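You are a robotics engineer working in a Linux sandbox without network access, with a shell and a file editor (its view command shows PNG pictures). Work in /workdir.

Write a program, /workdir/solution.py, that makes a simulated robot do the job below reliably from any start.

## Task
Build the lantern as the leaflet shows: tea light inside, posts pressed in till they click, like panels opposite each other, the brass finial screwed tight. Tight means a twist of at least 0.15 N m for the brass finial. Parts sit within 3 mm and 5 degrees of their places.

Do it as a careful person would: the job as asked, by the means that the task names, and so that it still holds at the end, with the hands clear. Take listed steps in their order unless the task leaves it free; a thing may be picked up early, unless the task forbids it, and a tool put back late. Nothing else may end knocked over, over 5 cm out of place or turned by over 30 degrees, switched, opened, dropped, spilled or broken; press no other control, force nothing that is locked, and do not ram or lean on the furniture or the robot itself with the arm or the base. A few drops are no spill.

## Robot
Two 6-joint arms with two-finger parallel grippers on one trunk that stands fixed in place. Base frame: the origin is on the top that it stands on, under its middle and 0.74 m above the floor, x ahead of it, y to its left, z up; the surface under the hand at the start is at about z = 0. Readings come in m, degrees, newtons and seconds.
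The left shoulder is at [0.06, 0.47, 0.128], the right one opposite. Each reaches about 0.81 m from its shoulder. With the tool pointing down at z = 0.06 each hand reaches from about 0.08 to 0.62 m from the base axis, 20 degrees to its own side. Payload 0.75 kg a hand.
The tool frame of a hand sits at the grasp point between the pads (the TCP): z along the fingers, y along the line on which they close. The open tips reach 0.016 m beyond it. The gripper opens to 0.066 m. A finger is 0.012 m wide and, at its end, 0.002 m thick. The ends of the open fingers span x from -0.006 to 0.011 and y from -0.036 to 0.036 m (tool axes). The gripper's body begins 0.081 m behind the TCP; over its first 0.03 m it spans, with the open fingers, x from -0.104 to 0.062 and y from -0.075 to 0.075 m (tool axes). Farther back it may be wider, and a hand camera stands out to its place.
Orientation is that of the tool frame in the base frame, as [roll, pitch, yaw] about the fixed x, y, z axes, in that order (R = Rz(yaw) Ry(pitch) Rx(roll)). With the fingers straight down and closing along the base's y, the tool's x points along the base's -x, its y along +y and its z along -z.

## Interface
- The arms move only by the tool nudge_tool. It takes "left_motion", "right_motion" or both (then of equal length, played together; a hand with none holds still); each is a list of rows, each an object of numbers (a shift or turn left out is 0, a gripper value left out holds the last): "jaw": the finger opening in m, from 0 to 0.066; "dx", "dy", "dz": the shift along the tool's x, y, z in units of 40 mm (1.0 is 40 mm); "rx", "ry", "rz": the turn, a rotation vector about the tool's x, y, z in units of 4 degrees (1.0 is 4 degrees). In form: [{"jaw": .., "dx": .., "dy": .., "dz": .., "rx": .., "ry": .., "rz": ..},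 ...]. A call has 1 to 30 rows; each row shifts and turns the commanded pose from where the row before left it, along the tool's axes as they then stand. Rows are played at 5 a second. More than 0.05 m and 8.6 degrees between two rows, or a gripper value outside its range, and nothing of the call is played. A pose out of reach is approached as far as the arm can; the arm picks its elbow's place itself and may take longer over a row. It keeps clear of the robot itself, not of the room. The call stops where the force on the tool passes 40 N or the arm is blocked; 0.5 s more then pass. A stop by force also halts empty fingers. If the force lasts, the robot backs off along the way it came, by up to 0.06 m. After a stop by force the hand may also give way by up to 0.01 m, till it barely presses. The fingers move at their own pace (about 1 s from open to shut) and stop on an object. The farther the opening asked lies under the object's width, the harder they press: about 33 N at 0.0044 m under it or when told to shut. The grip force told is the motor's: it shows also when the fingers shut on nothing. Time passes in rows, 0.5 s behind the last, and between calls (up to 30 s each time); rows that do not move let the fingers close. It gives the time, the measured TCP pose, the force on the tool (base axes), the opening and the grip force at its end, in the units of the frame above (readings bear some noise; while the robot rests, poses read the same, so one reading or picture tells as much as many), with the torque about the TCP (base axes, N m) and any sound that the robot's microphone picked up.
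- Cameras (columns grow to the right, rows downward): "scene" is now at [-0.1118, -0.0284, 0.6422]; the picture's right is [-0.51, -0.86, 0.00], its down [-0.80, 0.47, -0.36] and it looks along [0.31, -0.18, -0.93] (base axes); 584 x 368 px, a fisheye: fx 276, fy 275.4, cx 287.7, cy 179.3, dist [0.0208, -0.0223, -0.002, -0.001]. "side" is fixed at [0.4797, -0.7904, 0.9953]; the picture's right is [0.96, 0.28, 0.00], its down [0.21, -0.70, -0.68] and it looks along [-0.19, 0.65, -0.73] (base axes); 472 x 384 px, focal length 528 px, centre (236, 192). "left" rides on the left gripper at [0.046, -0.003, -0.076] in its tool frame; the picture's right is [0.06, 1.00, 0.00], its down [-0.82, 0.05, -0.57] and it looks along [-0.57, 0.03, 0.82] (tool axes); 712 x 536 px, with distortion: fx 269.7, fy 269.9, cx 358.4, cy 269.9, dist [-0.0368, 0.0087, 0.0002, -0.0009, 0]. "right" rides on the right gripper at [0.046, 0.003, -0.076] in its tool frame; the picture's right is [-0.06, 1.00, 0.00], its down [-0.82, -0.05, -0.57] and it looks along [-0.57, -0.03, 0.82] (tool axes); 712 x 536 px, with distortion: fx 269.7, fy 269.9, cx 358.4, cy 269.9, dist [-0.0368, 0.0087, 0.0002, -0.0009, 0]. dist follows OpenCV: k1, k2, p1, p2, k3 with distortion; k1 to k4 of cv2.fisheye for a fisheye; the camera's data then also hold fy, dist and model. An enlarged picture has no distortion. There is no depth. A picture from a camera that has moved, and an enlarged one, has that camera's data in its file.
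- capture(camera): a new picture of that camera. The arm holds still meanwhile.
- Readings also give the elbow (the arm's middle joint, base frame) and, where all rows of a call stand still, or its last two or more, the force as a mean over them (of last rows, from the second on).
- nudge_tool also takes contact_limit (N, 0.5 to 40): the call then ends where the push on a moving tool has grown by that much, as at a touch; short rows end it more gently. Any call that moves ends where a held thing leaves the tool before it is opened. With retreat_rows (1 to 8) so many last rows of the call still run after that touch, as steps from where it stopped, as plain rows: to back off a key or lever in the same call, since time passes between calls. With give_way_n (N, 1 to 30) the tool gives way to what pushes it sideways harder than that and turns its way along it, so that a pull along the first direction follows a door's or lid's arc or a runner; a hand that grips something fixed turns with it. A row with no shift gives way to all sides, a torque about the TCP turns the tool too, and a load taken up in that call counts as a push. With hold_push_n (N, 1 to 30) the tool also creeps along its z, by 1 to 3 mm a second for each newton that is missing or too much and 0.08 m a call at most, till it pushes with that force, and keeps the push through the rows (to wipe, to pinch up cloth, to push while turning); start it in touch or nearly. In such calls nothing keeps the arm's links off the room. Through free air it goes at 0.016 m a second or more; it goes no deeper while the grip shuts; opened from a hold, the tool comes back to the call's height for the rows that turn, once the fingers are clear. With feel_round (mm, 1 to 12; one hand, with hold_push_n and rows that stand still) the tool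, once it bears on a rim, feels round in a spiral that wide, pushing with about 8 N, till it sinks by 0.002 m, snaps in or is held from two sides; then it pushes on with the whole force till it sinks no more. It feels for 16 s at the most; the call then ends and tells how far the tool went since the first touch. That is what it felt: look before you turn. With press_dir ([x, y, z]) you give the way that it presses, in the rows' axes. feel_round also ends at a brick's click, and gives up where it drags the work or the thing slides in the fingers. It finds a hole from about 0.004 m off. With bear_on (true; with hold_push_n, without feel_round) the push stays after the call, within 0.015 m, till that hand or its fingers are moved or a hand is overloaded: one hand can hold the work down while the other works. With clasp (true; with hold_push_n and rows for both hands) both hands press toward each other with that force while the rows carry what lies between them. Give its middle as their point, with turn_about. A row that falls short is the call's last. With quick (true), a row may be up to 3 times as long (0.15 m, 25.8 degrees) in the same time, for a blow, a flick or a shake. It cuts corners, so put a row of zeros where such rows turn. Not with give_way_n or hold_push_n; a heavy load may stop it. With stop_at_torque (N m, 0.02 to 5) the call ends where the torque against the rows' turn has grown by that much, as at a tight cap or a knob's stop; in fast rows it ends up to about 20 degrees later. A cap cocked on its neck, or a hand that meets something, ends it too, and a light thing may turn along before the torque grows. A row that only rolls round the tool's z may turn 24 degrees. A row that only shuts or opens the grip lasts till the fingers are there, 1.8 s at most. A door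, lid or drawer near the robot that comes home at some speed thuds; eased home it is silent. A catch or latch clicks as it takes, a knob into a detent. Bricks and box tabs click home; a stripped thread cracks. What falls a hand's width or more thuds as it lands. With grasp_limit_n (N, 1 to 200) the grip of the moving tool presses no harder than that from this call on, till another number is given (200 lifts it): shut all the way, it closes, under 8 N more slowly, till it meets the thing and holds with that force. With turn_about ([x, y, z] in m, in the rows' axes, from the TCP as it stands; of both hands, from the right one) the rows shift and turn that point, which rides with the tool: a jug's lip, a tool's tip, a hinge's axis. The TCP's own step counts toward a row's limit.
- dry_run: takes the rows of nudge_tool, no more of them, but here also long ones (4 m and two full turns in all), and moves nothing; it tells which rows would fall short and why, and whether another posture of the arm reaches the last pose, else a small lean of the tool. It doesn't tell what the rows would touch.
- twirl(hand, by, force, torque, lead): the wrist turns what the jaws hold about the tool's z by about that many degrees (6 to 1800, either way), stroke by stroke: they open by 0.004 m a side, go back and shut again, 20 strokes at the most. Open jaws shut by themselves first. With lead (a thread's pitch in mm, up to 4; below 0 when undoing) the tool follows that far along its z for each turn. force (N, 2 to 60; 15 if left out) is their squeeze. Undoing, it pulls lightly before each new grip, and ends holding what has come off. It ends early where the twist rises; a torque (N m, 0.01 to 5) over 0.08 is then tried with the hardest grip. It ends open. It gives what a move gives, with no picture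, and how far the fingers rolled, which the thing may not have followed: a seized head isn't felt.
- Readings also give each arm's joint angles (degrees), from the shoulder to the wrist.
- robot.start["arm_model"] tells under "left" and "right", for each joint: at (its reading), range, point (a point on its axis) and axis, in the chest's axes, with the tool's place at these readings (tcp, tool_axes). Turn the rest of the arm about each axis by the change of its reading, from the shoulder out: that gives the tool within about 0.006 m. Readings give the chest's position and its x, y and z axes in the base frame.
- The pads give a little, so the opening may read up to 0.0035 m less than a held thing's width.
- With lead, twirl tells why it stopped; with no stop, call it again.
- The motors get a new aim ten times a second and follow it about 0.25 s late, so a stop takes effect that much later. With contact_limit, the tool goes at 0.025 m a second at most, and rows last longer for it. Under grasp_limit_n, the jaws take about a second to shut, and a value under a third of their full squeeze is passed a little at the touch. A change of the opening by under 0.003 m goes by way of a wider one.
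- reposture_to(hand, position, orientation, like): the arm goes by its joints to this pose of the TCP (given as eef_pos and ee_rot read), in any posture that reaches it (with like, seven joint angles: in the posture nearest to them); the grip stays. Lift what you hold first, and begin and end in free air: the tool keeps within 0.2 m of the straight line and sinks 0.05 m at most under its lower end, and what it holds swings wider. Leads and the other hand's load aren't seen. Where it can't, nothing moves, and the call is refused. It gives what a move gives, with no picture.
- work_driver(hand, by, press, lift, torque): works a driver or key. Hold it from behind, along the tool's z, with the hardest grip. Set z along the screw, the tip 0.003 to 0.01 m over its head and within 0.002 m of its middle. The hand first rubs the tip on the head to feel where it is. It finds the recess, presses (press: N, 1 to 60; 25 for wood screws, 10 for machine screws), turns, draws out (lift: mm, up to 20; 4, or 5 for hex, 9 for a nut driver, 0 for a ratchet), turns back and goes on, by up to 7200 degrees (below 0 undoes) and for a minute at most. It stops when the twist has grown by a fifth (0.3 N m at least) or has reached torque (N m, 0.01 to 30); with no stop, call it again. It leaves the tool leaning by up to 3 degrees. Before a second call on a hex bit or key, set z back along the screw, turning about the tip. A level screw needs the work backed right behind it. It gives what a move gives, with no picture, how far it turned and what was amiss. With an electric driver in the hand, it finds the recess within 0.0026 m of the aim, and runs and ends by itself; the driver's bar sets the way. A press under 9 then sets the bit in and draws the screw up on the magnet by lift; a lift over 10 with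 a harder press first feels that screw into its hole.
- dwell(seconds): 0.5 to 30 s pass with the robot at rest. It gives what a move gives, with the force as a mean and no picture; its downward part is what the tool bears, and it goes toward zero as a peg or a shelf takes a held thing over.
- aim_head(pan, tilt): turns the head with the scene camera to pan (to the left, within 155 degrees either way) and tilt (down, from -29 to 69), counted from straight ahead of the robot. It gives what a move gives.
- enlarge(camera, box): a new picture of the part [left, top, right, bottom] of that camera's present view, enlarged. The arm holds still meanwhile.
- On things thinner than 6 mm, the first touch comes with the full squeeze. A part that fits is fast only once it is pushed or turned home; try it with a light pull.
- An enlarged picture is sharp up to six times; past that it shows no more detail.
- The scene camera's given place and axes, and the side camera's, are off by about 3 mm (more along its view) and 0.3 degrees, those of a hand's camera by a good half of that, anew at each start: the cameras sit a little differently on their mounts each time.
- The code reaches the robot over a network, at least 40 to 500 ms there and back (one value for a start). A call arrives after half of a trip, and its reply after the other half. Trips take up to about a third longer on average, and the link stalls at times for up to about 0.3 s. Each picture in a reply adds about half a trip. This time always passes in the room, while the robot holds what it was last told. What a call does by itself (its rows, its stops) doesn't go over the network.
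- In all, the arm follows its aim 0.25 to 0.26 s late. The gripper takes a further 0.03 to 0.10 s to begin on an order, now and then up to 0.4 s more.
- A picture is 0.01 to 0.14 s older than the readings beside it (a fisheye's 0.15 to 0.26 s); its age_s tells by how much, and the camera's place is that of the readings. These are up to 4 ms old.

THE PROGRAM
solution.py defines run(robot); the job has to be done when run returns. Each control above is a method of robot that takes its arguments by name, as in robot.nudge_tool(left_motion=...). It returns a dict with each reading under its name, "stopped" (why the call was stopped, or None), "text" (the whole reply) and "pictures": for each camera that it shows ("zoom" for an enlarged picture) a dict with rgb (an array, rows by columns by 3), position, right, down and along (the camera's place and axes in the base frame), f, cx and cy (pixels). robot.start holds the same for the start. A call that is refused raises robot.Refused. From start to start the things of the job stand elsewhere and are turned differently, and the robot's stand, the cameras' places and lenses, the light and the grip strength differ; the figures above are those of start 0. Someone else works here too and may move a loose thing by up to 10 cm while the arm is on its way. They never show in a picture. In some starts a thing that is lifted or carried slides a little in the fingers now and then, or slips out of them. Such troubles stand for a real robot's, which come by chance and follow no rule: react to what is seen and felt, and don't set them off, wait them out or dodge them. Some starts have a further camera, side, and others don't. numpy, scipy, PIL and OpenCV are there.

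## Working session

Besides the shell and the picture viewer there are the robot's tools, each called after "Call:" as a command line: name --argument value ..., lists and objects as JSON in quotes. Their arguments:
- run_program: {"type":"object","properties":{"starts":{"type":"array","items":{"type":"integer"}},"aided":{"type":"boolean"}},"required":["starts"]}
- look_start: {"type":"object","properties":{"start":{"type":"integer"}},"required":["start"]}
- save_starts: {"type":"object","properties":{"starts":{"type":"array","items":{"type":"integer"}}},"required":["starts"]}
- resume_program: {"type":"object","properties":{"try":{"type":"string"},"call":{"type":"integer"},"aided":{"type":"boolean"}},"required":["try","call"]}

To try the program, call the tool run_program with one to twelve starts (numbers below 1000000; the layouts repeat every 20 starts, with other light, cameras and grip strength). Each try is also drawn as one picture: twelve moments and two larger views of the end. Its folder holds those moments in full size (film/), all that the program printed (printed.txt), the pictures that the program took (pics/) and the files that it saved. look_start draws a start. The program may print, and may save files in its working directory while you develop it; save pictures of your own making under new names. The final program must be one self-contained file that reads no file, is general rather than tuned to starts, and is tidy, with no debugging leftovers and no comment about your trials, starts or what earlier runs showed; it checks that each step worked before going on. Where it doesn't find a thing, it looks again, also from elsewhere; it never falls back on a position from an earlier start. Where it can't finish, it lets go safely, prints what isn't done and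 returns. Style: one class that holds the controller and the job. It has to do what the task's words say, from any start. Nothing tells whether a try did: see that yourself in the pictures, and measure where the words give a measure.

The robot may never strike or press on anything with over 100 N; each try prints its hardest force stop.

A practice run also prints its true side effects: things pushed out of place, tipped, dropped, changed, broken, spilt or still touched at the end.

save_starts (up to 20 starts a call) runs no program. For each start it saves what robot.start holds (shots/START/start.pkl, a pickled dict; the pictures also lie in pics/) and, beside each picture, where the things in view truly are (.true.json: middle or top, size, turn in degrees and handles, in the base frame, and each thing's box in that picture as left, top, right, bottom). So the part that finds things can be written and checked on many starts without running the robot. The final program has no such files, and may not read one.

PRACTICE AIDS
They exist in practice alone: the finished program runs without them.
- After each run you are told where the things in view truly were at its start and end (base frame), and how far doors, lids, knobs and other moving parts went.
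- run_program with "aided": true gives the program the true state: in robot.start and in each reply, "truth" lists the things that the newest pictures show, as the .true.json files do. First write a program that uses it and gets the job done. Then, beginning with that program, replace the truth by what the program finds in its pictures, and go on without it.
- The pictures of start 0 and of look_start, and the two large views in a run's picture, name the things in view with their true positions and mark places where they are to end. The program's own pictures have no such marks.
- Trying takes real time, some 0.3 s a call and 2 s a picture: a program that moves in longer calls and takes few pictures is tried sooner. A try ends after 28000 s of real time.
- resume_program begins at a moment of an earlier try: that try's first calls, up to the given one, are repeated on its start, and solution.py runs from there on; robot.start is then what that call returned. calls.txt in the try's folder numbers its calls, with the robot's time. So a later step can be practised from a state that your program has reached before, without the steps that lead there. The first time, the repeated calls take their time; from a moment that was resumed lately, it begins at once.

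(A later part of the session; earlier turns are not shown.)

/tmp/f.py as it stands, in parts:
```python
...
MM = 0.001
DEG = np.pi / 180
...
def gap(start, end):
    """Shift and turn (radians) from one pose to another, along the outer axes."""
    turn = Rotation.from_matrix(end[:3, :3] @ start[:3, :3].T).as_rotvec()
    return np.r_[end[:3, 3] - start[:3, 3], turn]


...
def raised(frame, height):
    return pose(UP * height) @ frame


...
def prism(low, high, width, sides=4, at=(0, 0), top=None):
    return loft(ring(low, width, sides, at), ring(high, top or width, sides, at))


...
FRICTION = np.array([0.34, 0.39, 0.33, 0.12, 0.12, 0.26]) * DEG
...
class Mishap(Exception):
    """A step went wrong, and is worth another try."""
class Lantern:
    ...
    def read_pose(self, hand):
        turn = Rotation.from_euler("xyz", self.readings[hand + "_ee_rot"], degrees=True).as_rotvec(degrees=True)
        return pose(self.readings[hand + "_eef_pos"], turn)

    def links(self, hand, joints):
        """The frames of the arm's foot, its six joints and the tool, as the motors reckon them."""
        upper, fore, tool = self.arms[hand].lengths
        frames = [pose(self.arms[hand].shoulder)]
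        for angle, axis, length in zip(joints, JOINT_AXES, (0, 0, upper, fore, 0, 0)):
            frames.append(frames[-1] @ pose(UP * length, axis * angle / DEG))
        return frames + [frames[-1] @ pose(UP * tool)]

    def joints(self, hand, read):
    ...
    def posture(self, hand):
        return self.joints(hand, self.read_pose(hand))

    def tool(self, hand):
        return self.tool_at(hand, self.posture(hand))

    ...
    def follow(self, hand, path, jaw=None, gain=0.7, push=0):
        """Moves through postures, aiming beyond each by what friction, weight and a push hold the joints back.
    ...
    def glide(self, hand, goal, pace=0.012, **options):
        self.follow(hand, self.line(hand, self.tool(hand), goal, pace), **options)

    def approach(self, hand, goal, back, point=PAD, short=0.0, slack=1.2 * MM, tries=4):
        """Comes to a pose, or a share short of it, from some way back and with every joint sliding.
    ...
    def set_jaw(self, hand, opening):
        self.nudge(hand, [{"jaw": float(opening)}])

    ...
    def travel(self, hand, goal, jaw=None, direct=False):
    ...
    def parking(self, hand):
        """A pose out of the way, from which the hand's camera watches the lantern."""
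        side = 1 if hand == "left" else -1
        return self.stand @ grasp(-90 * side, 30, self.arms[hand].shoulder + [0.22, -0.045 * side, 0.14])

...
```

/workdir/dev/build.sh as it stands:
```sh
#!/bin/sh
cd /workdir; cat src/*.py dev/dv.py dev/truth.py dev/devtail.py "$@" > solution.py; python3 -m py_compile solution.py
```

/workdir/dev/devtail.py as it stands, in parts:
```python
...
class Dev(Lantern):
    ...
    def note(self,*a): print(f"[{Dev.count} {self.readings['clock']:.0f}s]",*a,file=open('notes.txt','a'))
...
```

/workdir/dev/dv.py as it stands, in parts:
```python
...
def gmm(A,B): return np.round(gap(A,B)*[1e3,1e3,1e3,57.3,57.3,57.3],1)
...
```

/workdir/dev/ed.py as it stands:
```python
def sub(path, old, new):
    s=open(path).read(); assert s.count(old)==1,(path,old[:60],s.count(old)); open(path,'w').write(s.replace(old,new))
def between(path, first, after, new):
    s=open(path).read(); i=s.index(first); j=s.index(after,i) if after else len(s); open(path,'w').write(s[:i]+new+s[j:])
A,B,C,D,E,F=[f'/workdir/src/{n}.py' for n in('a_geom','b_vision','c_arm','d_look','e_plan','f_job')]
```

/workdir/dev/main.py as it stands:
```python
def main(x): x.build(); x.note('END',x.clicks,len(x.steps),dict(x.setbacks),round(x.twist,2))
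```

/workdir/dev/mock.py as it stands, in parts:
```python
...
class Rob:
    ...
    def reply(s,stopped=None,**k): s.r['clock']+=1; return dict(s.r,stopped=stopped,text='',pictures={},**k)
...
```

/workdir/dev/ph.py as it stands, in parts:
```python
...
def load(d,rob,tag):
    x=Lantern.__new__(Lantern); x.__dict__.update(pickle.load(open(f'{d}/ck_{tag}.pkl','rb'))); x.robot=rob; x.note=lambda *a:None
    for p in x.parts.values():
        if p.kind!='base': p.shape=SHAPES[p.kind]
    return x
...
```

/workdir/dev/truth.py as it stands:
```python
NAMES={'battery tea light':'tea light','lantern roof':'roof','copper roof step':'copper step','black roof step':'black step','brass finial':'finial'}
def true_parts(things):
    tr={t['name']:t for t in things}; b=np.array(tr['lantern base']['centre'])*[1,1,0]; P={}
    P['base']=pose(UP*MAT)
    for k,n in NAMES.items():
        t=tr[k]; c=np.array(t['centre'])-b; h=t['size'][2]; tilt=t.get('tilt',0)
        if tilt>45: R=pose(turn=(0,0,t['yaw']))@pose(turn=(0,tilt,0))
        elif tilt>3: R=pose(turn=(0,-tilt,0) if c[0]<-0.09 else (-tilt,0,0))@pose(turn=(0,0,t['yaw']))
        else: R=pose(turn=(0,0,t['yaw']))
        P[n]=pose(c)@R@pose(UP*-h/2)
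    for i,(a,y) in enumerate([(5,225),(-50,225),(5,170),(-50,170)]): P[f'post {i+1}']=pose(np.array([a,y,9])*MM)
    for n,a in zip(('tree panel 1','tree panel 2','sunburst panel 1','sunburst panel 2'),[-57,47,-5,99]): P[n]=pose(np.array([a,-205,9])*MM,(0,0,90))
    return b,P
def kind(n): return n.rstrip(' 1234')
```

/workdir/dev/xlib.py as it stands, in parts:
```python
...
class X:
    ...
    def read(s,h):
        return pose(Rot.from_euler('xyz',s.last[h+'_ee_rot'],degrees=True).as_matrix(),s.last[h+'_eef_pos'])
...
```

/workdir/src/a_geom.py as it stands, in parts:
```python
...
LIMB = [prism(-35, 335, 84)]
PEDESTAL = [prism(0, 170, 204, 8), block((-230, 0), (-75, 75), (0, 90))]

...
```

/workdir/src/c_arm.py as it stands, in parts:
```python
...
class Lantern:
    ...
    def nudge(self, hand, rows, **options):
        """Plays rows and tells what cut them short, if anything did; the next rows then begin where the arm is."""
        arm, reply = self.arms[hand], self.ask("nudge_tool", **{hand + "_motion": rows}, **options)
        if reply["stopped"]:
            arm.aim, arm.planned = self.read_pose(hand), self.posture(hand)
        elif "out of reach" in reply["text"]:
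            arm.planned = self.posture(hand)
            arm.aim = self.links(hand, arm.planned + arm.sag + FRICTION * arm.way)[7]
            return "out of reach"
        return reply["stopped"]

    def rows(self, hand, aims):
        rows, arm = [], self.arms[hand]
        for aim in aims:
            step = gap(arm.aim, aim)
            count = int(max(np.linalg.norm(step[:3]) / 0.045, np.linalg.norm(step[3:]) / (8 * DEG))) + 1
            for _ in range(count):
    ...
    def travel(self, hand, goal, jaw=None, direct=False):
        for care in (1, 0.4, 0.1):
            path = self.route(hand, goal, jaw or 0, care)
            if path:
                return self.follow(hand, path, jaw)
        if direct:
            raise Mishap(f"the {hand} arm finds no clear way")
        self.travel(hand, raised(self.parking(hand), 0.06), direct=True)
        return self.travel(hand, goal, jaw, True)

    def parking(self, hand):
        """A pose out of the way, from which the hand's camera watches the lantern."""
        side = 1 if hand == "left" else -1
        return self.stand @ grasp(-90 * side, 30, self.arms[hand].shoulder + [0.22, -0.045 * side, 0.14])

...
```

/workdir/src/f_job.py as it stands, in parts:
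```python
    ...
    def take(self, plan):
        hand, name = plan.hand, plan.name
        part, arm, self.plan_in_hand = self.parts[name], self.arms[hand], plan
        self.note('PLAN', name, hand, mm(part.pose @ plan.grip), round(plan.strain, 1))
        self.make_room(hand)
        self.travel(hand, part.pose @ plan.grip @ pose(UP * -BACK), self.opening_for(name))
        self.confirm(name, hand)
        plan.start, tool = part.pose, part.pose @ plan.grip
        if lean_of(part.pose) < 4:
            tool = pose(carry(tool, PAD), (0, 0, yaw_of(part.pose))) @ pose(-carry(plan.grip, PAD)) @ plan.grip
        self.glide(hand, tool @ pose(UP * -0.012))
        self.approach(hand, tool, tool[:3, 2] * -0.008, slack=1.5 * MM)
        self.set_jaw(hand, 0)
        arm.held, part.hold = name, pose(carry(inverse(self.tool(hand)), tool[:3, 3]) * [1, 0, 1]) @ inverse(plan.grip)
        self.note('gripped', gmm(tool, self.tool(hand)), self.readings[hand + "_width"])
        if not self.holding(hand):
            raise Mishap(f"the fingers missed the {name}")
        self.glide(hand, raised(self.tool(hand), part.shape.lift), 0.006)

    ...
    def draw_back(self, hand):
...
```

```bash
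cd /workdir; cat > /tmp/e.py <<'EOF'
exec(open('/workdir/dev/ed.py').read())
sub(A,'PEDESTAL = [prism(0, 170, 204, 8)','PEDESTAL = [prism(0, 170, 214, 8)')
sub(C,'''        elif "out of reach" in reply["text"]:
            arm.planned = self.posture(hand)
            arm.aim = self.links(hand, arm.planned + arm.sag + FRICTION * arm.way)[7]
            return "out of reach"
        return reply["stopped"]
''','''        elif "out of reach" in reply["text"]:
            self.reckon_aim(hand)
            return "out of reach"
        return reply["stopped"]

    def reckon_aim(self, hand):
        """Reckons the commanded pose anew from where the arm is, after the robot has cut rows short at its limits."""
        arm = self.arms[hand]
        arm.planned, arm.sag = self.posture(hand), np.zeros(6)
        arm.aim = self.links(hand, arm.planned + FRICTION * arm.way)[7]
''')
sub(C,'''            if path:
                return self.follow(hand, path, jaw)
        if direct:
            raise Mishap(f"the {hand} arm finds no clear way")
        self.travel(hand, raised(self.parking(hand), 0.06), direct=True)
        return self.travel(hand, goal, jaw, True)
''','''            if path:
                self.follow(hand, path, jaw)
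                if abs(self.joints(hand, self.arms[hand].aim) - self.posture(hand)).max() > 2.7 * DEG:
                    self.reckon_aim(hand)
                    self.glide(hand, goal)
                return
        if direct:
            raise Mishap(f"the {hand} arm finds no clear way")
        self.travel(hand, raised(self.parking(hand), 0.06), direct=True)
        self.travel(hand, goal, jaw, True)
''')
sub(F,'''        self.approach(hand, tool, tool[:3, 2] * -0.008, slack=1.5 * MM)
        self.set_jaw(hand, 0)
''','''        self.approach(hand, tool, tool[:3, 2] * -0.008, slack=1.5 * MM)
        if np.linalg.norm(gap(tool, self.tool(hand))[:3] * [0.7, 0.7, 1]) > 0.004:
            self.reckon_aim(hand)
            self.draw_back(hand)
            raise Mishap(f"the hand doesn't get to the {name}")
        self.set_jaw(hand, 0)
''')
sub(C,'''        arm.planned, arm.sag = self.posture(hand), np.zeros(6)
''','''        self.note('RECKON', hand, np.round((self.joints(hand, arm.aim) - self.posture(hand)) / DEG, 1), np.round(self.posture(hand) / DEG), gmm(self.read_pose(hand), arm.aim))
        arm.planned, arm.sag = self.posture(hand), np.zeros(6)
''')
EOF
python3 /tmp/e.py; cat > dev/trig.py <<'EOF'
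import pickle,glob,sys,re,numpy as np
sys.path.insert(0,'/workdir'); import solution as S
from types import SimpleNamespace
s=pickle.load(open(sorted(glob.glob('/workdir/shots/*/start.pkl'))[0],'rb'))
x=S.Lantern(SimpleNamespace(start=s)); n=0
for d in sorted(sum([glob.glob(f'/workdir/runs/{r}_*') for r in sys.argv[1:]],[])):
    try: L=pickle.load(open(d+'/log.pkl','rb'))
    except Exception: continue
    for l in L:
        if l['name']!='nudge_tool': continue
        h='left' if 'left_motion' in l['kw'] else 'right'; r=l['r']; x.readings.update(r); R=l['kw'][h+'_motion']
        if 8<=len(R)<30 and 'dx' in R[0] and sum(np.linalg.norm([q['dx'],q['dy'],q['dz']]) for q in R)>2:
            n+=1; q=x.posture(h); o=(x.joints(h,l['aim'][h])-q)/S.DEG
            if abs(o).max()>2.7: print(d[-12:],l['n'],h[0],np.round(o,1),np.round(q/S.DEG),np.round((l['aim'][h][:3,3]-r[h+'_eef_pos'])*1000),r[h+'_wrist_force'])
print(n)
EOF
export OMP_NUM_THREADS=1; sh dev/build.sh dev/main.py; python3 dev/trig.py 035 036 037 039 040 | tail -30
```

```text
035_start611 581 r [-0.7 -3.4  1.3 -0.2  0.8  1.3] [ -14.  -12.   99.   30.   99. -105.] [-14.   0.   6.] [7.9, 0.4, 3.8]
035_start611 637 r [-0.4 -3.   1.  -0.5  1.   1.4] [ -14.  -12.  100.   31.   99. -105.] [-13.   0.   6.] [8.4, -0.8, 4.0]
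036_start611 927 r [-4.6 -4.   4.   2.9 -0.1 -1.7] [ -11.  -13.   96.   28.   98. -102.] [-15.  -5.  -1.] [6.8, 0.4, 4.3]
036_start611 954 r [-4.5 -4.1  4.2  2.9 -0.  -1.9] [ -12.  -13.   97.   28.   97. -102.] [-15.  -4.  -1.] [7.8, 1.1, 4.1]
036_start611 959 r [-4.7 -4.1  4.1  3.  -0.2 -1.8] [ -12.  -13.   97.   28.   98. -102.] [-15.  -5.  -1.] [7.8, 0.2, 4.7]
036_start611 968 r [-4.4 -3.7  3.8  2.9  0.2 -1.7] [ -12.  -13.   98.   29.   98. -102.] [-14.  -4.  -0.] [6.7, -0.7, 4.0]
036_start611 972 r [-1.3 -3.9  3.9  1.9 -3.   0.6] [23. 39. 51. 16. 92. 80.] [-3. -6. 15.] [-13.7, -6.7, -4.1]
036_start611 974 r [-0.9 -3.9  2.4  2.1 -1.7  0.8] [34. 22. 78.  2. 95.  0.] [-7. -2. 13.] [10.4, 6.2, 0.5]
036_start611 976 r [-4.3 -3.8  3.9  2.9  0.1 -1.7] [ -12.  -13.   99.   29.   98. -102.] [-14.  -4.  -0.] [6.4, 0.3, 4.3]
037_start716 423 r [ 0.2 -0.5 -0.4  3.1 -0.3 -2.5] [122.   4. 138. -74.  40. -60.] [-3. -3. -0.] [-2.1, 0.1, 4.4]
040_start807 421 l [ 0.7 -1.   3.3 -0.4 -1.7  0.1] [-63.  49.  21.  -0. 103.  85.] [ 3.  4. -8.] [0.1, -2.7, 4.6]
040_start811 663 r [-0.1 -2.9  1.1 -0.7  0.8  1.9] [ -14.  -13.  100.   31.   98. -105.] [-13.   0.   4.] [6.6, -1.4, 4.6]
040_start811 689 r [-0.7 -3.1  1.6 -0.4  0.6  1.3] [ -14.  -12.  100.   31.   98. -104.] [-14.  -0.   3.] [7.9, -0.2, 4.0]
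040_start812 349 l [-0.7 -1.9  6.  -0.7 -4.4  0.5] [-68.  40.  40.  -3. 112.  20.] [ -9.   1. -15.] [-0.6, 1.6, 6.4]
040_start812 551 l [-1.3  0.7  3.3 -0.7 -3.4 -0.7] [-49.  -9. 134.  -6.  69. -22.] [-11.   5. -16.] [3.5, -6.6, 0.3]
040_start812 565 l [-1.   0.8  3.3 -1.  -3.3  1.1] [ -48.   12.  111.  -17.   50. -115.] [-12.   4. -19.] [0.4, -2.0, 4.4]
040_start812 575 l [-1.6  1.4  0.7 -1.2 -2.8 -1.2] [-102.   23.  104.    8.   67.   27.] [-13.   1. -13.] [1.6, 7.8, 0.7]
2338
```

```bash
cd /workdir; export OMP_NUM_THREADS=1; (for s in 0 1 2 3 4 5 6 7 8 9; do python3 dev/mock.py $s 2>&1| tail -1; done > /tmp/m1.txt) & (for s in 10 11 12 13 14 15 16 17 18 19; do python3 dev/mock.py $s 2>&1 | tail -1; done > /tmp/m2.txt); wait; cat /tmp/m1.txt /tmp/m2.txt
```

```text
0 calls 373 left 0 real 10 {'slips': 1}
1 calls 375 left 0 real 10 {'slips': 0}
2 calls 381 left 0 real 10 {'slips': 0}
3 calls 373 left 0 real 10 {'slips': 0}
4 calls 387 left 0 real 11 {'slips': 1}
5 calls 391 left 0 real 12 {'shifts': 1, 'slips': 0}
6 calls 376 left 0 real 10 {'slips': 0}
7 calls 397 left 0 real 12 {'shifts': 1, 'slips': 0}
8 calls 383 left 0 real 11 {'slips': 0}
9 calls 385 left 0 real 11 {'shifts': 1, 'slips': 0}
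10 calls 377 left 0 real 9 {'slips': 1}
11 calls 406 left 0 real 11 {'slips': 0}
12 calls 374 left 0 real 10 {'slips': 0}
13 calls 375 left 0 real 11 {'slips': 0}
14 calls 384 left 0 real 12 {'shifts': 1, 'slips': 0}
15 calls 377 left 0 real 11 {'slips': 0}
16 calls 410 left 0 real 14 {'shifts': 1, 'slips': 0}
17 calls 395 left 0 real 11 {'slips': 0}
18 calls 389 left 0 real 12 {'slips': 0}
19 calls 384 left 0 real 11 {'shifts': 1, 'slips': 0}
```

Call:
run_program --starts '[832,852,831,827,835,814,818,819,822,824,833,836]'

```text
start 832: the program ran to its end; ended at 976 s after 556 calls; force stops 0; side effects: none; picture: runs/041_start832/film.png
truly, at the start (base frame, m): battery tea light middle [0.098, 0.114, 0.024], turned -135.0 degrees; copper tree panel middle [0.158, -0.15, 0.061], turned -90.0 degrees; gold sunburst panel middle [0.21, -0.15, 0.061], turned -90.0 degrees; copper tree panel middle [0.262, -0.15, 0.061], turned -90.0 degrees; gold sunburst panel middle [0.314, -0.15, 0.061], turned -90.0 degrees; lantern roof middle [0.337, 0.277, 0.038], turned -87.0 degrees; copper roof step middle [0.113, -0.173, 0.015], turned -53.0 degrees; black roof step middle [0.138, 0.348, 0.015], turned -118.0 degrees; grooved post middle [0.165, 0.225, 0.071], turned -90.0 degrees; grooved post middle [0.22, 0.225, 0.071], turned -90.0 degrees; grooved post middle [0.165, 0.28, 0.071], turned -90.0 degrees; grooved post middle [0.22, 0.28, 0.071], turned -90.0 degrees; brass finial middle [0.174, 0.187, 0.027], turned -10.0 degrees; lantern project board middle [0.265, 0.055, 0.015], turned -90.0 degrees; lantern leaflet middle [0.529, 0.077, 0.133], turned -91.0 degrees; lantern base middle [0.215, 0.055, 0.02], turned -90.0 degrees
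truly, at the end (base frame, m): battery tea light middle [0.216, 0.054, 0.041], turned -61.0 degrees; copper tree panel middle [0.216, 0.103, 0.083], turned -1.0 degrees; gold sunburst panel middle [0.264, 0.054, 0.083], turned -91.0 degrees; copper tree panel middle [0.215, 0.007, 0.083], turned 179.0 degrees; gold sunburst panel middle [0.168, 0.055, 0.083], turned -91.0 degrees; lantern roof middle [0.216, 0.055, 0.165], turned 179.0 degrees; copper roof step middle [0.216, 0.055, 0.164], turned -1.0 degrees; black roof step middle [0.216, 0.054, 0.176], turned -92.0 degrees; grooved post middle [0.264, 0.102, 0.083], turned 180.0 degrees; grooved post middle [0.168, 0.103, 0.083], turned -90.0 degrees; grooved post middle [0.167, 0.007, 0.083], turned -90.0 degrees; grooved post middle [0.263, 0.006, 0.083], turned -91.0 degrees; brass finial middle [0.216, 0.055, 0.2], turned 154.0 degrees; red t-shirt middle [0.35, 0.479, 0.039]; blue t-shirt middle [0.359, -0.359, 0.038]; white shirt tray middle [0.355, 0.475, 0.025], turned -90.0 degrees
The lantern is built, its posts have clicked, and its finial took 0.26 N m.
real 1924

start 852: the program ran to its end; ended at 1121 s after 559 calls; force stops 0; side effects: none; picture: runs/041_start852/film.png
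truly, at the start (base frame, m): battery tea light middle [0.098, 0.114, 0.024], turned -135.0 degrees; copper tree panel middle [0.158, -0.15, 0.061], turned -90.0 degrees; gold sunburst panel middle [0.21, -0.15, 0.061], turned -90.0 degrees; copper tree panel middle [0.262, -0.15, 0.061], turned -90.0 degrees; gold sunburst panel middle [0.314, -0.15, 0.061], turned -90.0 degrees; lantern roof middle [0.337, 0.277, 0.038], turned -87.0 degrees; copper roof step middle [0.113, -0.173, 0.015], turned -53.0 degrees; black roof step middle [0.138, 0.348, 0.015], turned -118.0 degrees; grooved post middle [0.165, 0.225, 0.071], turned -90.0 degrees; grooved post middle [0.22, 0.225, 0.071], turned -90.0 degrees; grooved post middle [0.165, 0.28, 0.071], turned -90.0 degrees; grooved post middle [0.22, 0.28, 0.071], turned -90.0 degrees; brass finial middle [0.174, 0.187, 0.027], turned -10.0 degrees; lantern project board middle [0.265, 0.055, 0.015], turned -90.0 degrees; lantern base middle [0.215, 0.055, 0.02], turned -90.0 degrees; red t-shirt middle [0.35, 0.479, 0.039]
truly, at the end (base frame, m): battery tea light middle [0.215, 0.055, 0.041], turned -62.0 degrees; copper tree panel middle [0.215, 0.103, 0.083], turned -1.0 degrees; gold sunburst panel middle [0.263, 0.055, 0.083], turned -91.0 degrees; copper tree panel middle [0.214, 0.007, 0.083], turned 179.0 degrees; gold sunburst panel middle [0.167, 0.056, 0.083], turned -91.0 degrees; lantern roof middle [0.215, 0.055, 0.165], turned 179.0 degrees; copper roof step middle [0.215, 0.055, 0.164], turned -1.0 degrees; black roof step middle [0.215, 0.055, 0.176], turned -91.0 degrees; grooved post middle [0.263, 0.103, 0.083], turned 180.0 degrees; grooved post middle [0.167, 0.103, 0.083], turned -90.0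 degrees; grooved post middle [0.167, 0.007, 0.083], turned -90.0 degrees; grooved post middle [0.263, 0.007, 0.083], turned -91.0 degrees; brass finial middle [0.215, 0.055, 0.2], turned 152.0 degrees; red t-shirt middle [0.35, 0.479, 0.039]; blue t-shirt middle [0.359, -0.359, 0.038]; white shirt tray middle [0.355, 0.475, 0.025], turned -90.0 degrees
The lantern is built, its posts have clicked, and its finial took 0.27 N m.
real 2109

start 831: the program ran to its end; ended at 1188 s after 619 calls; force stops 0; side effects: none; picture: runs/041_start831/film.png
truly, at the start (base frame, m): battery tea light middle [0.359, -0.111, 0.029], turned 45.0 degrees; copper tree panel middle [0.258, -0.2, 0.061], turned -90.0 degrees; gold sunburst panel middle [0.31, -0.2, 0.061], turned -90.0 degrees; copper tree panel middle [0.362, -0.2, 0.061], turned -90.0 degrees; gold sunburst panel middle [0.414, -0.2, 0.061], turned -90.0 degrees; lantern roof middle [0.437, 0.227, 0.038], turned -87.0 degrees; copper roof step middle [0.418, -0.043, 0.015], turned -94.0 degrees; black roof step middle [0.466, -0.202, 0.015], turned -153.0 degrees; grooved post middle [0.265, 0.175, 0.071], turned -90.0 degrees; grooved post middle [0.32, 0.175, 0.071], turned -90.0 degrees; grooved post middle [0.265, 0.23, 0.071], turned -90.0 degrees; grooved post middle [0.32, 0.23, 0.071], turned -90.0 degrees; brass finial middle [0.098, -0.186, 0.018], turned -168.0 degrees; lantern base middle [0.315, 0.005, 0.02], turned -90.0 degrees; lantern project board middle [0.365, 0.005, 0.015], turned -90.0 degrees; blue t-shirt middle [0.459, -0.409, 0.038]
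truly, at the end (base frame, m): battery tea light middle [0.319, -0.005, 0.041], turned 140.0 degrees; copper tree panel middle [0.326, 0.043, 0.083], turned -7.0 degrees; gold sunburst panel middle [0.368, -0.011, 0.083], turned -97.0 degrees; copper tree panel middle [0.314, -0.053, 0.083], turned 173.0 degrees; gold sunburst panel middle [0.273, 0.001, 0.083], turned -97.0 degrees; lantern roof middle [0.321, -0.004, 0.165], turned 173.0 degrees; copper roof step middle [0.32, -0.005, 0.164], turned -8.0 degrees; black roof step middle [0.32, -0.005, 0.176], turned -98.0 degrees; grooved post middle [0.267, -0.046, 0.083], turned 173.0 degrees; grooved post middle [0.279, 0.049, 0.083], turned 173.0 degrees; grooved post middle [0.362, -0.058, 0.083], turned 173.0 degrees; grooved post middle [0.374, 0.037, 0.083], turned -97.0 degrees; brass finial middle [0.321, -0.004, 0.2], turned 171.0 degrees; red t-shirt middle [0.45, 0.429, 0.039]; blue t-shirt middle [0.459, -0.409, 0.038]; grey shirt tray middle [0.455, -0.415, 0.025], turned -90.0 degrees
The lantern is built, its posts have clicked, and its finial took 0.27 N m.
real 2162

start 827: the program ran to its end; ended at 1297 s after 745 calls; force stops 0; side effects: none; picture: runs/041_start827/film.png
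truly, at the start (base frame, m): battery tea light middle [0.336, 0.116, 0.029], turned -64.0 degrees; copper tree panel middle [0.258, -0.2, 0.061], turned -90.0 degrees; gold sunburst panel middle [0.31, -0.2, 0.061], turned -90.0 degrees; copper tree panel middle [0.362, -0.2, 0.061], turned -90.0 degrees; gold sunburst panel middle [0.414, -0.2, 0.061], turned -90.0 degrees; lantern roof middle [0.437, 0.227, 0.038], turned -87.0 degrees; copper roof step middle [0.2, -0.097, 0.012], turned -68.0 degrees; black roof step middle [0.235, 0.107, 0.015], turned 38.0 degrees; grooved post middle [0.265, 0.175, 0.071], turned -90.0 degrees; grooved post middle [0.32, 0.175, 0.071], turned -90.0 degrees; grooved post middle [0.265, 0.23, 0.071], turned -90.0 degrees; grooved post middle [0.32, 0.23, 0.071], turned -90.0 degrees; brass finial middle [0.177, -0.157, 0.009], turned 98.0 degrees; lantern base middle [0.315, 0.005, 0.02], turned -90.0 degrees; lantern project board middle [0.365, 0.005, 0.015], turned -90.0 degrees; blue t-shirt middle [0.459, -0.41, 0.038]
truly, at the end (base frame, m): battery tea light middle [0.318, 0.011, 0.041], turned -75.0 degrees; copper tree panel middle [0.316, 0.058, 0.083], turned 3.0 degrees; gold sunburst panel middle [0.366, 0.012, 0.083], turned -88.0 degrees; copper tree panel middle [0.32, -0.038, 0.083], turned -178.0 degrees; gold sunburst panel middle [0.27, 0.008, 0.083], turned -88.0 degrees; lantern roof middle [0.319, 0.01, 0.165], turned -177.0 degrees; copper roof step middle [0.318, 0.011, 0.164], turned 2.0 degrees; black roof step middle [0.318, 0.011, 0.176], turned 1.0 degrees; grooved post middle [0.364, 0.06, 0.083], turned -177.0 degrees; grooved post middle [0.268, 0.056, 0.083], turned -88.0 degrees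; grooved post middle [0.368, -0.036, 0.083], turned -87.0 degrees; grooved post middle [0.272, -0.04, 0.083], turned -87.0 degrees; brass finial middle [0.319, 0.01, 0.2], turned 95.0 degrees; red t-shirt middle [0.45, 0.429, 0.039]; blue t-shirt middle [0.459, -0.41, 0.038]; white shirt tray middle [0.455, 0.425, 0.025], turned -90.0 degrees
The lantern is built, its posts have clicked, and its finial took 0.26 N m.
real 2349

start 835: the program ran to its end; ended at 1024 s after 573 calls; force stops 0; side effects: none; picture: runs/041_start835/film.png
truly, at the start (base frame, m): battery tea light middle [0.161, 0.231, 0.02], turned -85.0 degrees; copper tree panel middle [0.258, -0.2, 0.061], turned -90.0 degrees; gold sunburst panel middle [0.31, -0.2, 0.061], turned -90.0 degrees; copper tree panel middle [0.362, -0.2, 0.061], turned -90.0 degrees; gold sunburst panel middle [0.414, -0.2, 0.061], turned -90.0 degrees; lantern roof middle [0.437, 0.227, 0.038], turned -87.0 degrees; copper roof step middle [0.478, 0.007, 0.015], turned 151.0 degrees; black roof step middle [0.34, 0.269, 0.015], turned -170.0 degrees; grooved post middle [0.265, 0.175, 0.071], turned -90.0 degrees; grooved post middle [0.32, 0.175, 0.071], turned -90.0 degrees; grooved post middle [0.265, 0.23, 0.071], turned -90.0 degrees; grooved post middle [0.32, 0.23, 0.071], turned -90.0 degrees; brass finial middle [0.238, 0.12, 0.027], turned 160.0 degrees; lantern base middle [0.315, 0.005, 0.02], turned -90.0 degrees; lantern project board middle [0.365, 0.005, 0.015], turned -90.0 degrees; red t-shirt middle [0.45, 0.429, 0.039]
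truly, at the end (base frame, m): battery tea light middle [0.315, 0.007, 0.041], turned -54.0 degrees; copper tree panel middle [0.316, 0.054, 0.083], turned 0.0 degrees; gold sunburst panel middle [0.364, 0.006, 0.083], turned -90.0 degrees; copper tree panel middle [0.316, -0.042, 0.083], turned -180.0 degrees; gold sunburst panel middle [0.268, 0.006, 0.083], turned -90.0 degrees; lantern roof middle [0.316, 0.006, 0.165], turned 180.0 degrees; copper roof step middle [0.316, 0.007, 0.164], turned 90.0 degrees; black roof step middle [0.316, 0.007, 0.176], turned 179.0 degrees; grooved post middle [0.363, 0.055, 0.083], turned -180.0 degrees; grooved post middle [0.267, 0.054, 0.083], turned -90.0 degrees; grooved post middle [0.364, -0.042, 0.083], turned -89.0 degrees; grooved post middle [0.268, -0.042, 0.083], turned -89.0 degrees; brass finial middle [0.316, 0.006, 0.2], turned 87.0 degrees; red t-shirt middle [0.45, 0.429, 0.039]; blue t-shirt middle [0.459, -0.409, 0.038]; white shirt tray middle [0.455, 0.425, 0.025], turned -90.0 degrees
The lantern is built, its posts have clicked, and its finial took 0.23 N m.
real 1928

start 814: the program ran to its end; ended at 1074 s after 606 calls; force stops 0; side effects: none; picture: runs/041_start814/film.png
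truly, at the start (base frame, m): battery tea light middle [0.316, -0.054, 0.029], turned 127.0 degrees; copper tree panel middle [0.208, -0.15, 0.061], turned -90.0 degrees; gold sunburst panel middle [0.26, -0.15, 0.061], turned -90.0 degrees; copper tree panel middle [0.312, -0.15, 0.061], turned -90.0 degrees; gold sunburst panel middle [0.364, -0.15, 0.061], turned -90.0 degrees; lantern roof middle [0.387, 0.277, 0.038], turned -87.0 degrees; copper roof step middle [0.082, -0.13, 0.006], turned -33.0 degrees; black roof step middle [0.38, 0.102, 0.015], turned -118.0 degrees; grooved post middle [0.215, 0.225, 0.071], turned -90.0 degrees; grooved post middle [0.27, 0.225, 0.071], turned -90.0 degrees; grooved post middle [0.215, 0.28, 0.071], turned -90.0 degrees; grooved post middle [0.27, 0.28, 0.071], turned -90.0 degrees; brass finial middle [0.427, -0.197, 0.027], turned 3.0 degrees; lantern base middle [0.265, 0.055, 0.02], turned -90.0 degrees; lantern project board middle [0.315, 0.055, 0.015], turned -90.0 degrees; blue t-shirt middle [0.409, -0.36, 0.038]
truly, at the end (base frame, m): battery tea light middle [0.265, 0.055, 0.041], turned 129.0 degrees; copper tree panel middle [0.265, 0.103, 0.083], turned 0.0 degrees; gold sunburst panel middle [0.313, 0.055, 0.083], turned -90.0 degrees; copper tree panel middle [0.265, 0.007, 0.083], turned -180.0 degrees; gold sunburst panel middle [0.217, 0.055, 0.083], turned -90.0 degrees; lantern roof middle [0.265, 0.055, 0.165], turned 179.0 degrees; copper roof step middle [0.264, 0.055, 0.164], turned -2.0 degrees; black roof step middle [0.264, 0.055, 0.176], turned -92.0 degrees; grooved post middle [0.217, 0.007, 0.083], turned -179.0 degrees; grooved post middle [0.217, 0.103, 0.083], turned 180.0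 degrees; grooved post middle [0.313, 0.007, 0.083], turned 180.0 degrees; grooved post middle [0.313, 0.103, 0.083], turned -90.0 degrees; brass finial middle [0.265, 0.055, 0.2], turned 55.0 degrees; red t-shirt middle [0.4, 0.479, 0.039]; blue t-shirt middle [0.409, -0.36, 0.038]; white shirt tray middle [0.405, 0.475, 0.025], turned -90.0 degrees
The lantern is built, its posts have clicked, and its finial took 0.27 N m.
real 2019

start 818: the program ran to its end; ended at 1094 s after 597 calls; force stops 0; side effects: none; picture: runs/041_start818/film.png
truly, at the start (base frame, m): battery tea light middle [0.05, 0.203, 0.025], turned 64.0 degrees; copper tree panel middle [0.108, -0.25, 0.061], turned -90.0 degrees; gold sunburst panel middle [0.16, -0.25, 0.061], turned -90.0 degrees; copper tree panel middle [0.212, -0.25, 0.061], turned -90.0 degrees; gold sunburst panel middle [0.264, -0.25, 0.061], turned -90.0 degrees; lantern roof middle [0.287, 0.177, 0.038], turned -87.0 degrees; copper roof step middle [0.319, -0.183, 0.015], turned 64.0 degrees; black roof step middle [0.031, -0.131, 0.006], turned -49.0 degrees; grooved post middle [0.115, 0.125, 0.071], turned -90.0 degrees; grooved post middle [0.17, 0.125, 0.071], turned -90.0 degrees; grooved post middle [0.115, 0.18, 0.071], turned -90.0 degrees; grooved post middle [0.17, 0.18, 0.071], turned -90.0 degrees; brass finial middle [0.152, -0.165, 0.027], turned -95.0 degrees; lantern leaflet middle [0.481, -0.035, 0.133], turned -90.0 degrees; lantern project board middle [0.215, -0.045, 0.015], turned -90.0 degrees; lantern base middle [0.165, -0.045, 0.02], turned -90.0 degrees
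truly, at the end (base frame, m): battery tea light middle [0.166, -0.046, 0.041], turned 136.0 degrees; copper tree panel middle [0.165, 0.003, 0.083], turned 179.0 degrees; gold sunburst panel middle [0.213, -0.046, 0.083], turned -91.0 degrees; copper tree panel middle [0.164, -0.093, 0.083], turned 179.0 degrees; gold sunburst panel middle [0.117, -0.045, 0.083], turned -91.0 degrees; lantern roof middle [0.165, -0.045, 0.165], turned -91.0 degrees; copper roof step middle [0.165, -0.045, 0.164], turned 90.0 degrees; black roof step middle [0.164, -0.045, 0.176], turned 179.0 degrees; grooved post middle [0.213, -0.094, 0.083], turned -90.0 degrees; grooved post middle [0.117, -0.093, 0.083], turned -90.0 degrees; grooved post middle [0.213, 0.003, 0.083], turned 180.0 degrees; grooved post middle [0.117, 0.003, 0.083], turned -90.0 degrees; brass finial middle [0.165, -0.045, 0.2], turned -52.0 degrees; blue t-shirt middle [0.309, -0.46, 0.038]; red t-shirt middle [0.3, 0.379, 0.039]; grey shirt tray middle [0.305, -0.465, 0.025], turned -90.0 degrees
The lantern is built, its posts have clicked, and its finial took 0.27 N m.
real 2038

start 819: the program ran to its end; ended at 954 s after 584 calls; force stops 0; side effects: none; picture: runs/041_start819/film.png
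truly, at the start (base frame, m): battery tea light middle [0.257, -0.065, 0.029], turned -89.0 degrees; copper tree panel middle [0.208, -0.15, 0.061], turned -90.0 degrees; gold sunburst panel middle [0.26, -0.15, 0.061], turned -90.0 degrees; copper tree panel middle [0.312, -0.15, 0.061], turned -90.0 degrees; gold sunburst panel middle [0.364, -0.15, 0.061], turned -90.0 degrees; lantern roof middle [0.387, 0.277, 0.038], turned -87.0 degrees; copper roof step middle [0.405, 0.108, 0.015], turned -30.0 degrees; black roof step middle [0.405, -0.135, 0.015], turned -100.0 degrees; grooved post middle [0.215, 0.225, 0.071], turned -90.0 degrees; grooved post middle [0.27, 0.225, 0.071], turned -90.0 degrees; grooved post middle [0.215, 0.28, 0.071], turned -90.0 degrees; grooved post middle [0.27, 0.28, 0.071], turned -90.0 degrees; brass finial middle [0.197, -0.221, 0.027], turned 101.0 degrees; lantern base middle [0.265, 0.055, 0.02], turned -90.0 degrees; lantern project board middle [0.315, 0.055, 0.015], turned -90.0 degrees; lantern leaflet middle [0.575, 0.055, 0.133], turned -90.0 degrees
truly, at the end (base frame, m): battery tea light middle [0.265, 0.054, 0.041], turned -88.0 degrees; copper tree panel middle [0.265, 0.103, 0.083], turned -1.0 degrees; gold sunburst panel middle [0.313, 0.055, 0.083], turned -91.0 degrees; copper tree panel middle [0.264, 0.007, 0.083], turned 179.0 degrees; gold sunburst panel middle [0.217, 0.055, 0.083], turned -91.0 degrees; lantern roof middle [0.265, 0.055, 0.165], turned 179.0 degrees; copper roof step middle [0.264, 0.054, 0.164], turned -1.0 degrees; black roof step middle [0.264, 0.055, 0.176], turned 178.0 degrees; grooved post middle [0.313, 0.102, 0.083], turned 180.0 degrees; grooved post middle [0.217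, 0.103, 0.083], turned -90.0 degrees; grooved post middle [0.312, 0.006, 0.083], turned -91.0 degrees; grooved post middle [0.216, 0.007, 0.083], turned -90.0 degrees; brass finial middle [0.265, 0.055, 0.2], turned 95.0 degrees; red t-shirt middle [0.4, 0.479, 0.039]; blue t-shirt middle [0.409, -0.359, 0.038]; white shirt tray middle [0.405, 0.475, 0.025], turned -90.0 degrees
The lantern is built, its posts have clicked, and its finial took 0.21 N m.
real 1889

start 822: the program ran to its end; ended at 913 s after 568 calls; force stops 0; side effects: none; picture: runs/041_start822/film.png
truly, at the start (base frame, m): battery tea light middle [0.483, -0.066, 0.029], turned 140.0 degrees; copper tree panel middle [0.258, -0.1, 0.061], turned -90.0 degrees; gold sunburst panel middle [0.31, -0.1, 0.061], turned -90.0 degrees; copper tree panel middle [0.362, -0.1, 0.061], turned -90.0 degrees; gold sunburst panel middle [0.414, -0.1, 0.061], turned -90.0 degrees; lantern roof middle [0.437, 0.327, 0.038], turned -87.0 degrees; copper roof step middle [0.444, 0.099, 0.015], turned 147.0 degrees; black roof step middle [0.491, 0.183, 0.015], turned 131.0 degrees; grooved post middle [0.265, 0.275, 0.071], turned -90.0 degrees; grooved post middle [0.32, 0.275, 0.071], turned -90.0 degrees; grooved post middle [0.265, 0.33, 0.071], turned -90.0 degrees; grooved post middle [0.32, 0.33, 0.071], turned -90.0 degrees; brass finial middle [0.424, 0.159, 0.027], turned 32.0 degrees; lantern project board middle [0.365, 0.105, 0.015], turned -90.0 degrees; lantern base middle [0.315, 0.105, 0.02], turned -90.0 degrees; blue t-shirt middle [0.459, -0.309, 0.038]
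truly, at the end (base frame, m): battery tea light middle [0.315, 0.106, 0.041], turned 50.0 degrees; copper tree panel middle [0.316, 0.154, 0.083], turned -3.0 degrees; gold sunburst panel middle [0.362, 0.105, 0.083], turned -93.0 degrees; copper tree panel middle [0.312, 0.059, 0.083], turned -3.0 degrees; gold sunburst panel middle [0.266, 0.108, 0.083], turned -93.0 degrees; lantern roof middle [0.314, 0.107, 0.165], turned 177.0 degrees; copper roof step middle [0.314, 0.106, 0.164], turned 177.0 degrees; black roof step middle [0.314, 0.106, 0.176], turned 87.0 degrees; grooved post middle [0.264, 0.06, 0.083], turned 178.0 degrees; grooved post middle [0.268, 0.156, 0.083], turned 178.0 degrees; grooved post middle [0.36, 0.057, 0.083], turned 178.0 degrees; grooved post middle [0.364, 0.153, 0.083], turned -92.0 degrees; brass finial middle [0.314, 0.107, 0.2], turned -31.0 degrees; red t-shirt middle [0.45, 0.529, 0.039]; blue t-shirt middle [0.459, -0.309, 0.038]; white shirt tray middle [0.455, 0.525, 0.025], turned -90.0 degrees
The lantern is built, its posts have clicked, and its finial took 0.24 N m.
real 1862

start 824: the program ran to its end; ended at 1067 s after 630 calls; force stops 0; side effects: none; picture: runs/041_start824/film.png
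truly, at the start (base frame, m): battery tea light middle [0.38, 0.09, 0.029], turned -43.0 degrees; copper tree panel middle [0.208, -0.2, 0.061], turned -90.0 degrees; gold sunburst panel middle [0.26, -0.2, 0.061], turned -90.0 degrees; copper tree panel middle [0.312, -0.2, 0.061], turned -90.0 degrees; gold sunburst panel middle [0.364, -0.2, 0.061], turned -90.0 degrees; lantern roof middle [0.387, 0.227, 0.038], turned -87.0 degrees; copper roof step middle [0.382, 0.001, 0.015], turned -71.0 degrees; black roof step middle [0.44, -0.066, 0.015], turned 162.0 degrees; grooved post middle [0.215, 0.175, 0.071], turned -90.0 degrees; grooved post middle [0.27, 0.175, 0.071], turned -90.0 degrees; grooved post middle [0.215, 0.23, 0.071], turned -90.0 degrees; grooved post middle [0.27, 0.23, 0.071], turned -90.0 degrees; brass finial middle [0.129, 0.151, 0.018], turned 176.0 degrees; lantern base middle [0.265, 0.005, 0.02], turned -90.0 degrees; lantern project board middle [0.315, 0.005, 0.015], turned -90.0 degrees; red t-shirt middle [0.4, 0.429, 0.039]
truly, at the end (base frame, m): battery tea light middle [0.266, 0.005, 0.041], turned -55.0 degrees; copper tree panel middle [0.266, 0.053, 0.083], turned -1.0 degrees; gold sunburst panel middle [0.313, 0.004, 0.083], turned -91.0 degrees; copper tree panel middle [0.265, -0.043, 0.083], turned 179.0 degrees; gold sunburst panel middle [0.217, 0.005, 0.083], turned -91.0 degrees; lantern roof middle [0.265, 0.005, 0.165], turned 179.0 degrees; copper roof step middle [0.265, 0.005, 0.164], turned -91.0 degrees; black roof step middle [0.266, 0.005, 0.176], turned -92.0 degrees; grooved post middle [0.313, 0.053, 0.083], turned 180.0 degrees; grooved post middle [0.217, 0.053, 0.083], turned -90.0 degrees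; grooved post middle [0.313, -0.043, 0.083], turned -90.0 degrees; grooved post middle [0.217, -0.043, 0.083], turned -90.0 degrees; brass finial middle [0.265, 0.005, 0.2], turned -140.0 degrees; red t-shirt middle [0.4, 0.429, 0.039]; blue t-shirt middle [0.409, -0.41, 0.038]; grey shirt tray middle [0.405, -0.415, 0.025], turned -90.0 degrees
The lantern is built, its posts have clicked, and its finial took 0.23 N m.
real 2069

start 833: the program ran to its end; ended at 1040 s after 649 calls; force stops 0; side effects: none; picture: runs/041_start833/film.png
truly, at the start (base frame, m): battery tea light middle [0.176, -0.099, 0.029], turned -177.0 degrees; copper tree panel middle [0.208, -0.2, 0.061], turned -90.0 degrees; gold sunburst panel middle [0.26, -0.2, 0.061], turned -90.0 degrees; copper tree panel middle [0.312, -0.2, 0.061], turned -90.0 degrees; gold sunburst panel middle [0.364, -0.2, 0.061], turned -90.0 degrees; lantern roof middle [0.387, 0.227, 0.038], turned -87.0 degrees; copper roof step middle [0.409, 0.117, 0.015], turned 0.0 degrees; black roof step middle [0.153, -0.01, 0.012], turned -51.0 degrees; grooved post middle [0.215, 0.175, 0.071], turned -90.0 degrees; grooved post middle [0.27, 0.175, 0.071], turned -90.0 degrees; grooved post middle [0.215, 0.23, 0.071], turned -90.0 degrees; grooved post middle [0.27, 0.23, 0.071], turned -90.0 degrees; brass finial middle [0.34, -0.117, 0.027], turned 87.0 degrees; lantern base middle [0.265, 0.005, 0.02], turned -90.0 degrees; lantern project board middle [0.315, 0.005, 0.015], turned -90.0 degrees; lantern leaflet middle [0.575, 0.005, 0.133], turned -90.0 degrees
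truly, at the end (base frame, m): battery tea light middle [0.265, 0.003, 0.041], turned -167.0 degrees; copper tree panel middle [0.265, 0.052, 0.083], turned -1.0 degrees; gold sunburst panel middle [0.313, 0.003, 0.083], turned -91.0 degrees; copper tree panel middle [0.264, -0.044, 0.083], turned 179.0 degrees; gold sunburst panel middle [0.217, 0.004, 0.083], turned -91.0 degrees; lantern roof middle [0.265, 0.004, 0.165], turned 179.0 degrees; copper roof step middle [0.265, 0.003, 0.164], turned -1.0 degrees; black roof step middle [0.265, 0.003, 0.176], turned 88.0 degrees; grooved post middle [0.313, 0.051, 0.083], turned 180.0 degrees; grooved post middle [0.217, 0.052, 0.083], turned -90.0 degrees; grooved post middle [0.313, -0.045, 0.083], turned -90.0 degrees; grooved post middle [0.217, -0.044, 0.083], turned -90.0 degrees; brass finial middle [0.265, 0.004, 0.2], turned -168.0 degrees; red t-shirt middle [0.4, 0.429, 0.039]; blue t-shirt middle [0.409, -0.409, 0.038]; white shirt tray middle [0.405, 0.425, 0.025], turned -90.0 degrees
The lantern is built, its posts have clicked, and its finial took 0.25 N m.
real 2031

start 836: the program ran to its end; ended at 1120 s after 621 calls; force stops 0; side effects: none; picture: runs/041_start836/film.png
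truly, at the start (base frame, m): battery tea light middle [0.218, 0.335, 0.029], turned -122.0 degrees; copper tree panel middle [0.158, -0.15, 0.061], turned -90.0 degrees; gold sunburst panel middle [0.21, -0.15, 0.061], turned -90.0 degrees; copper tree panel middle [0.262, -0.15, 0.061], turned -90.0 degrees; gold sunburst panel middle [0.314, -0.15, 0.061], turned -90.0 degrees; lantern roof middle [0.337, 0.277, 0.038], turned -87.0 degrees; copper roof step middle [0.172, -0.051, 0.015], turned -97.0 degrees; black roof step middle [0.393, 0.157, 0.015], turned -22.0 degrees; grooved post middle [0.165, 0.225, 0.071], turned -90.0 degrees; grooved post middle [0.22, 0.225, 0.071], turned -90.0 degrees; grooved post middle [0.165, 0.28, 0.071], turned -90.0 degrees; grooved post middle [0.22, 0.28, 0.071], turned -90.0 degrees; brass finial middle [0.075, 0.021, 0.009], turned 36.0 degrees; lantern project board middle [0.265, 0.055, 0.015], turned -90.0 degrees; lantern base middle [0.215, 0.055, 0.02], turned -90.0 degrees; red t-shirt middle [0.35, 0.479, 0.039]
truly, at the end (base frame, m): battery tea light middle [0.216, 0.054, 0.041], turned -79.0 degrees; copper tree panel middle [0.216, 0.102, 0.083], turned -1.0 degrees; gold sunburst panel middle [0.263, 0.054, 0.083], turned -91.0 degrees; copper tree panel middle [0.215, 0.006, 0.083], turned 179.0 degrees; gold sunburst panel middle [0.167, 0.054, 0.083], turned -91.0 degrees; lantern roof middle [0.215, 0.054, 0.165], turned 179.0 degrees; copper roof step middle [0.215, 0.055, 0.164], turned -91.0 degrees; black roof step middle [0.215, 0.054, 0.176], turned -92.0 degrees; grooved post middle [0.263, 0.102, 0.083], turned 180.0 degrees; grooved post middle [0.167, 0.102, 0.083], turned -90.0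 degrees; grooved post middle [0.167, 0.006, 0.083], turned -90.0 degrees; grooved post middle [0.263, 0.006, 0.083], turned -90.0 degrees; brass finial middle [0.215, 0.054, 0.2], turned -31.0 degrees; red t-shirt middle [0.35, 0.479, 0.039]; blue t-shirt middle [0.359, -0.359, 0.038]; grey shirt tray middle [0.355, -0.365, 0.025], turned -90.0 degrees
The lantern is built, its posts have clicked, and its finial took 0.21 N m.
real 2095
```

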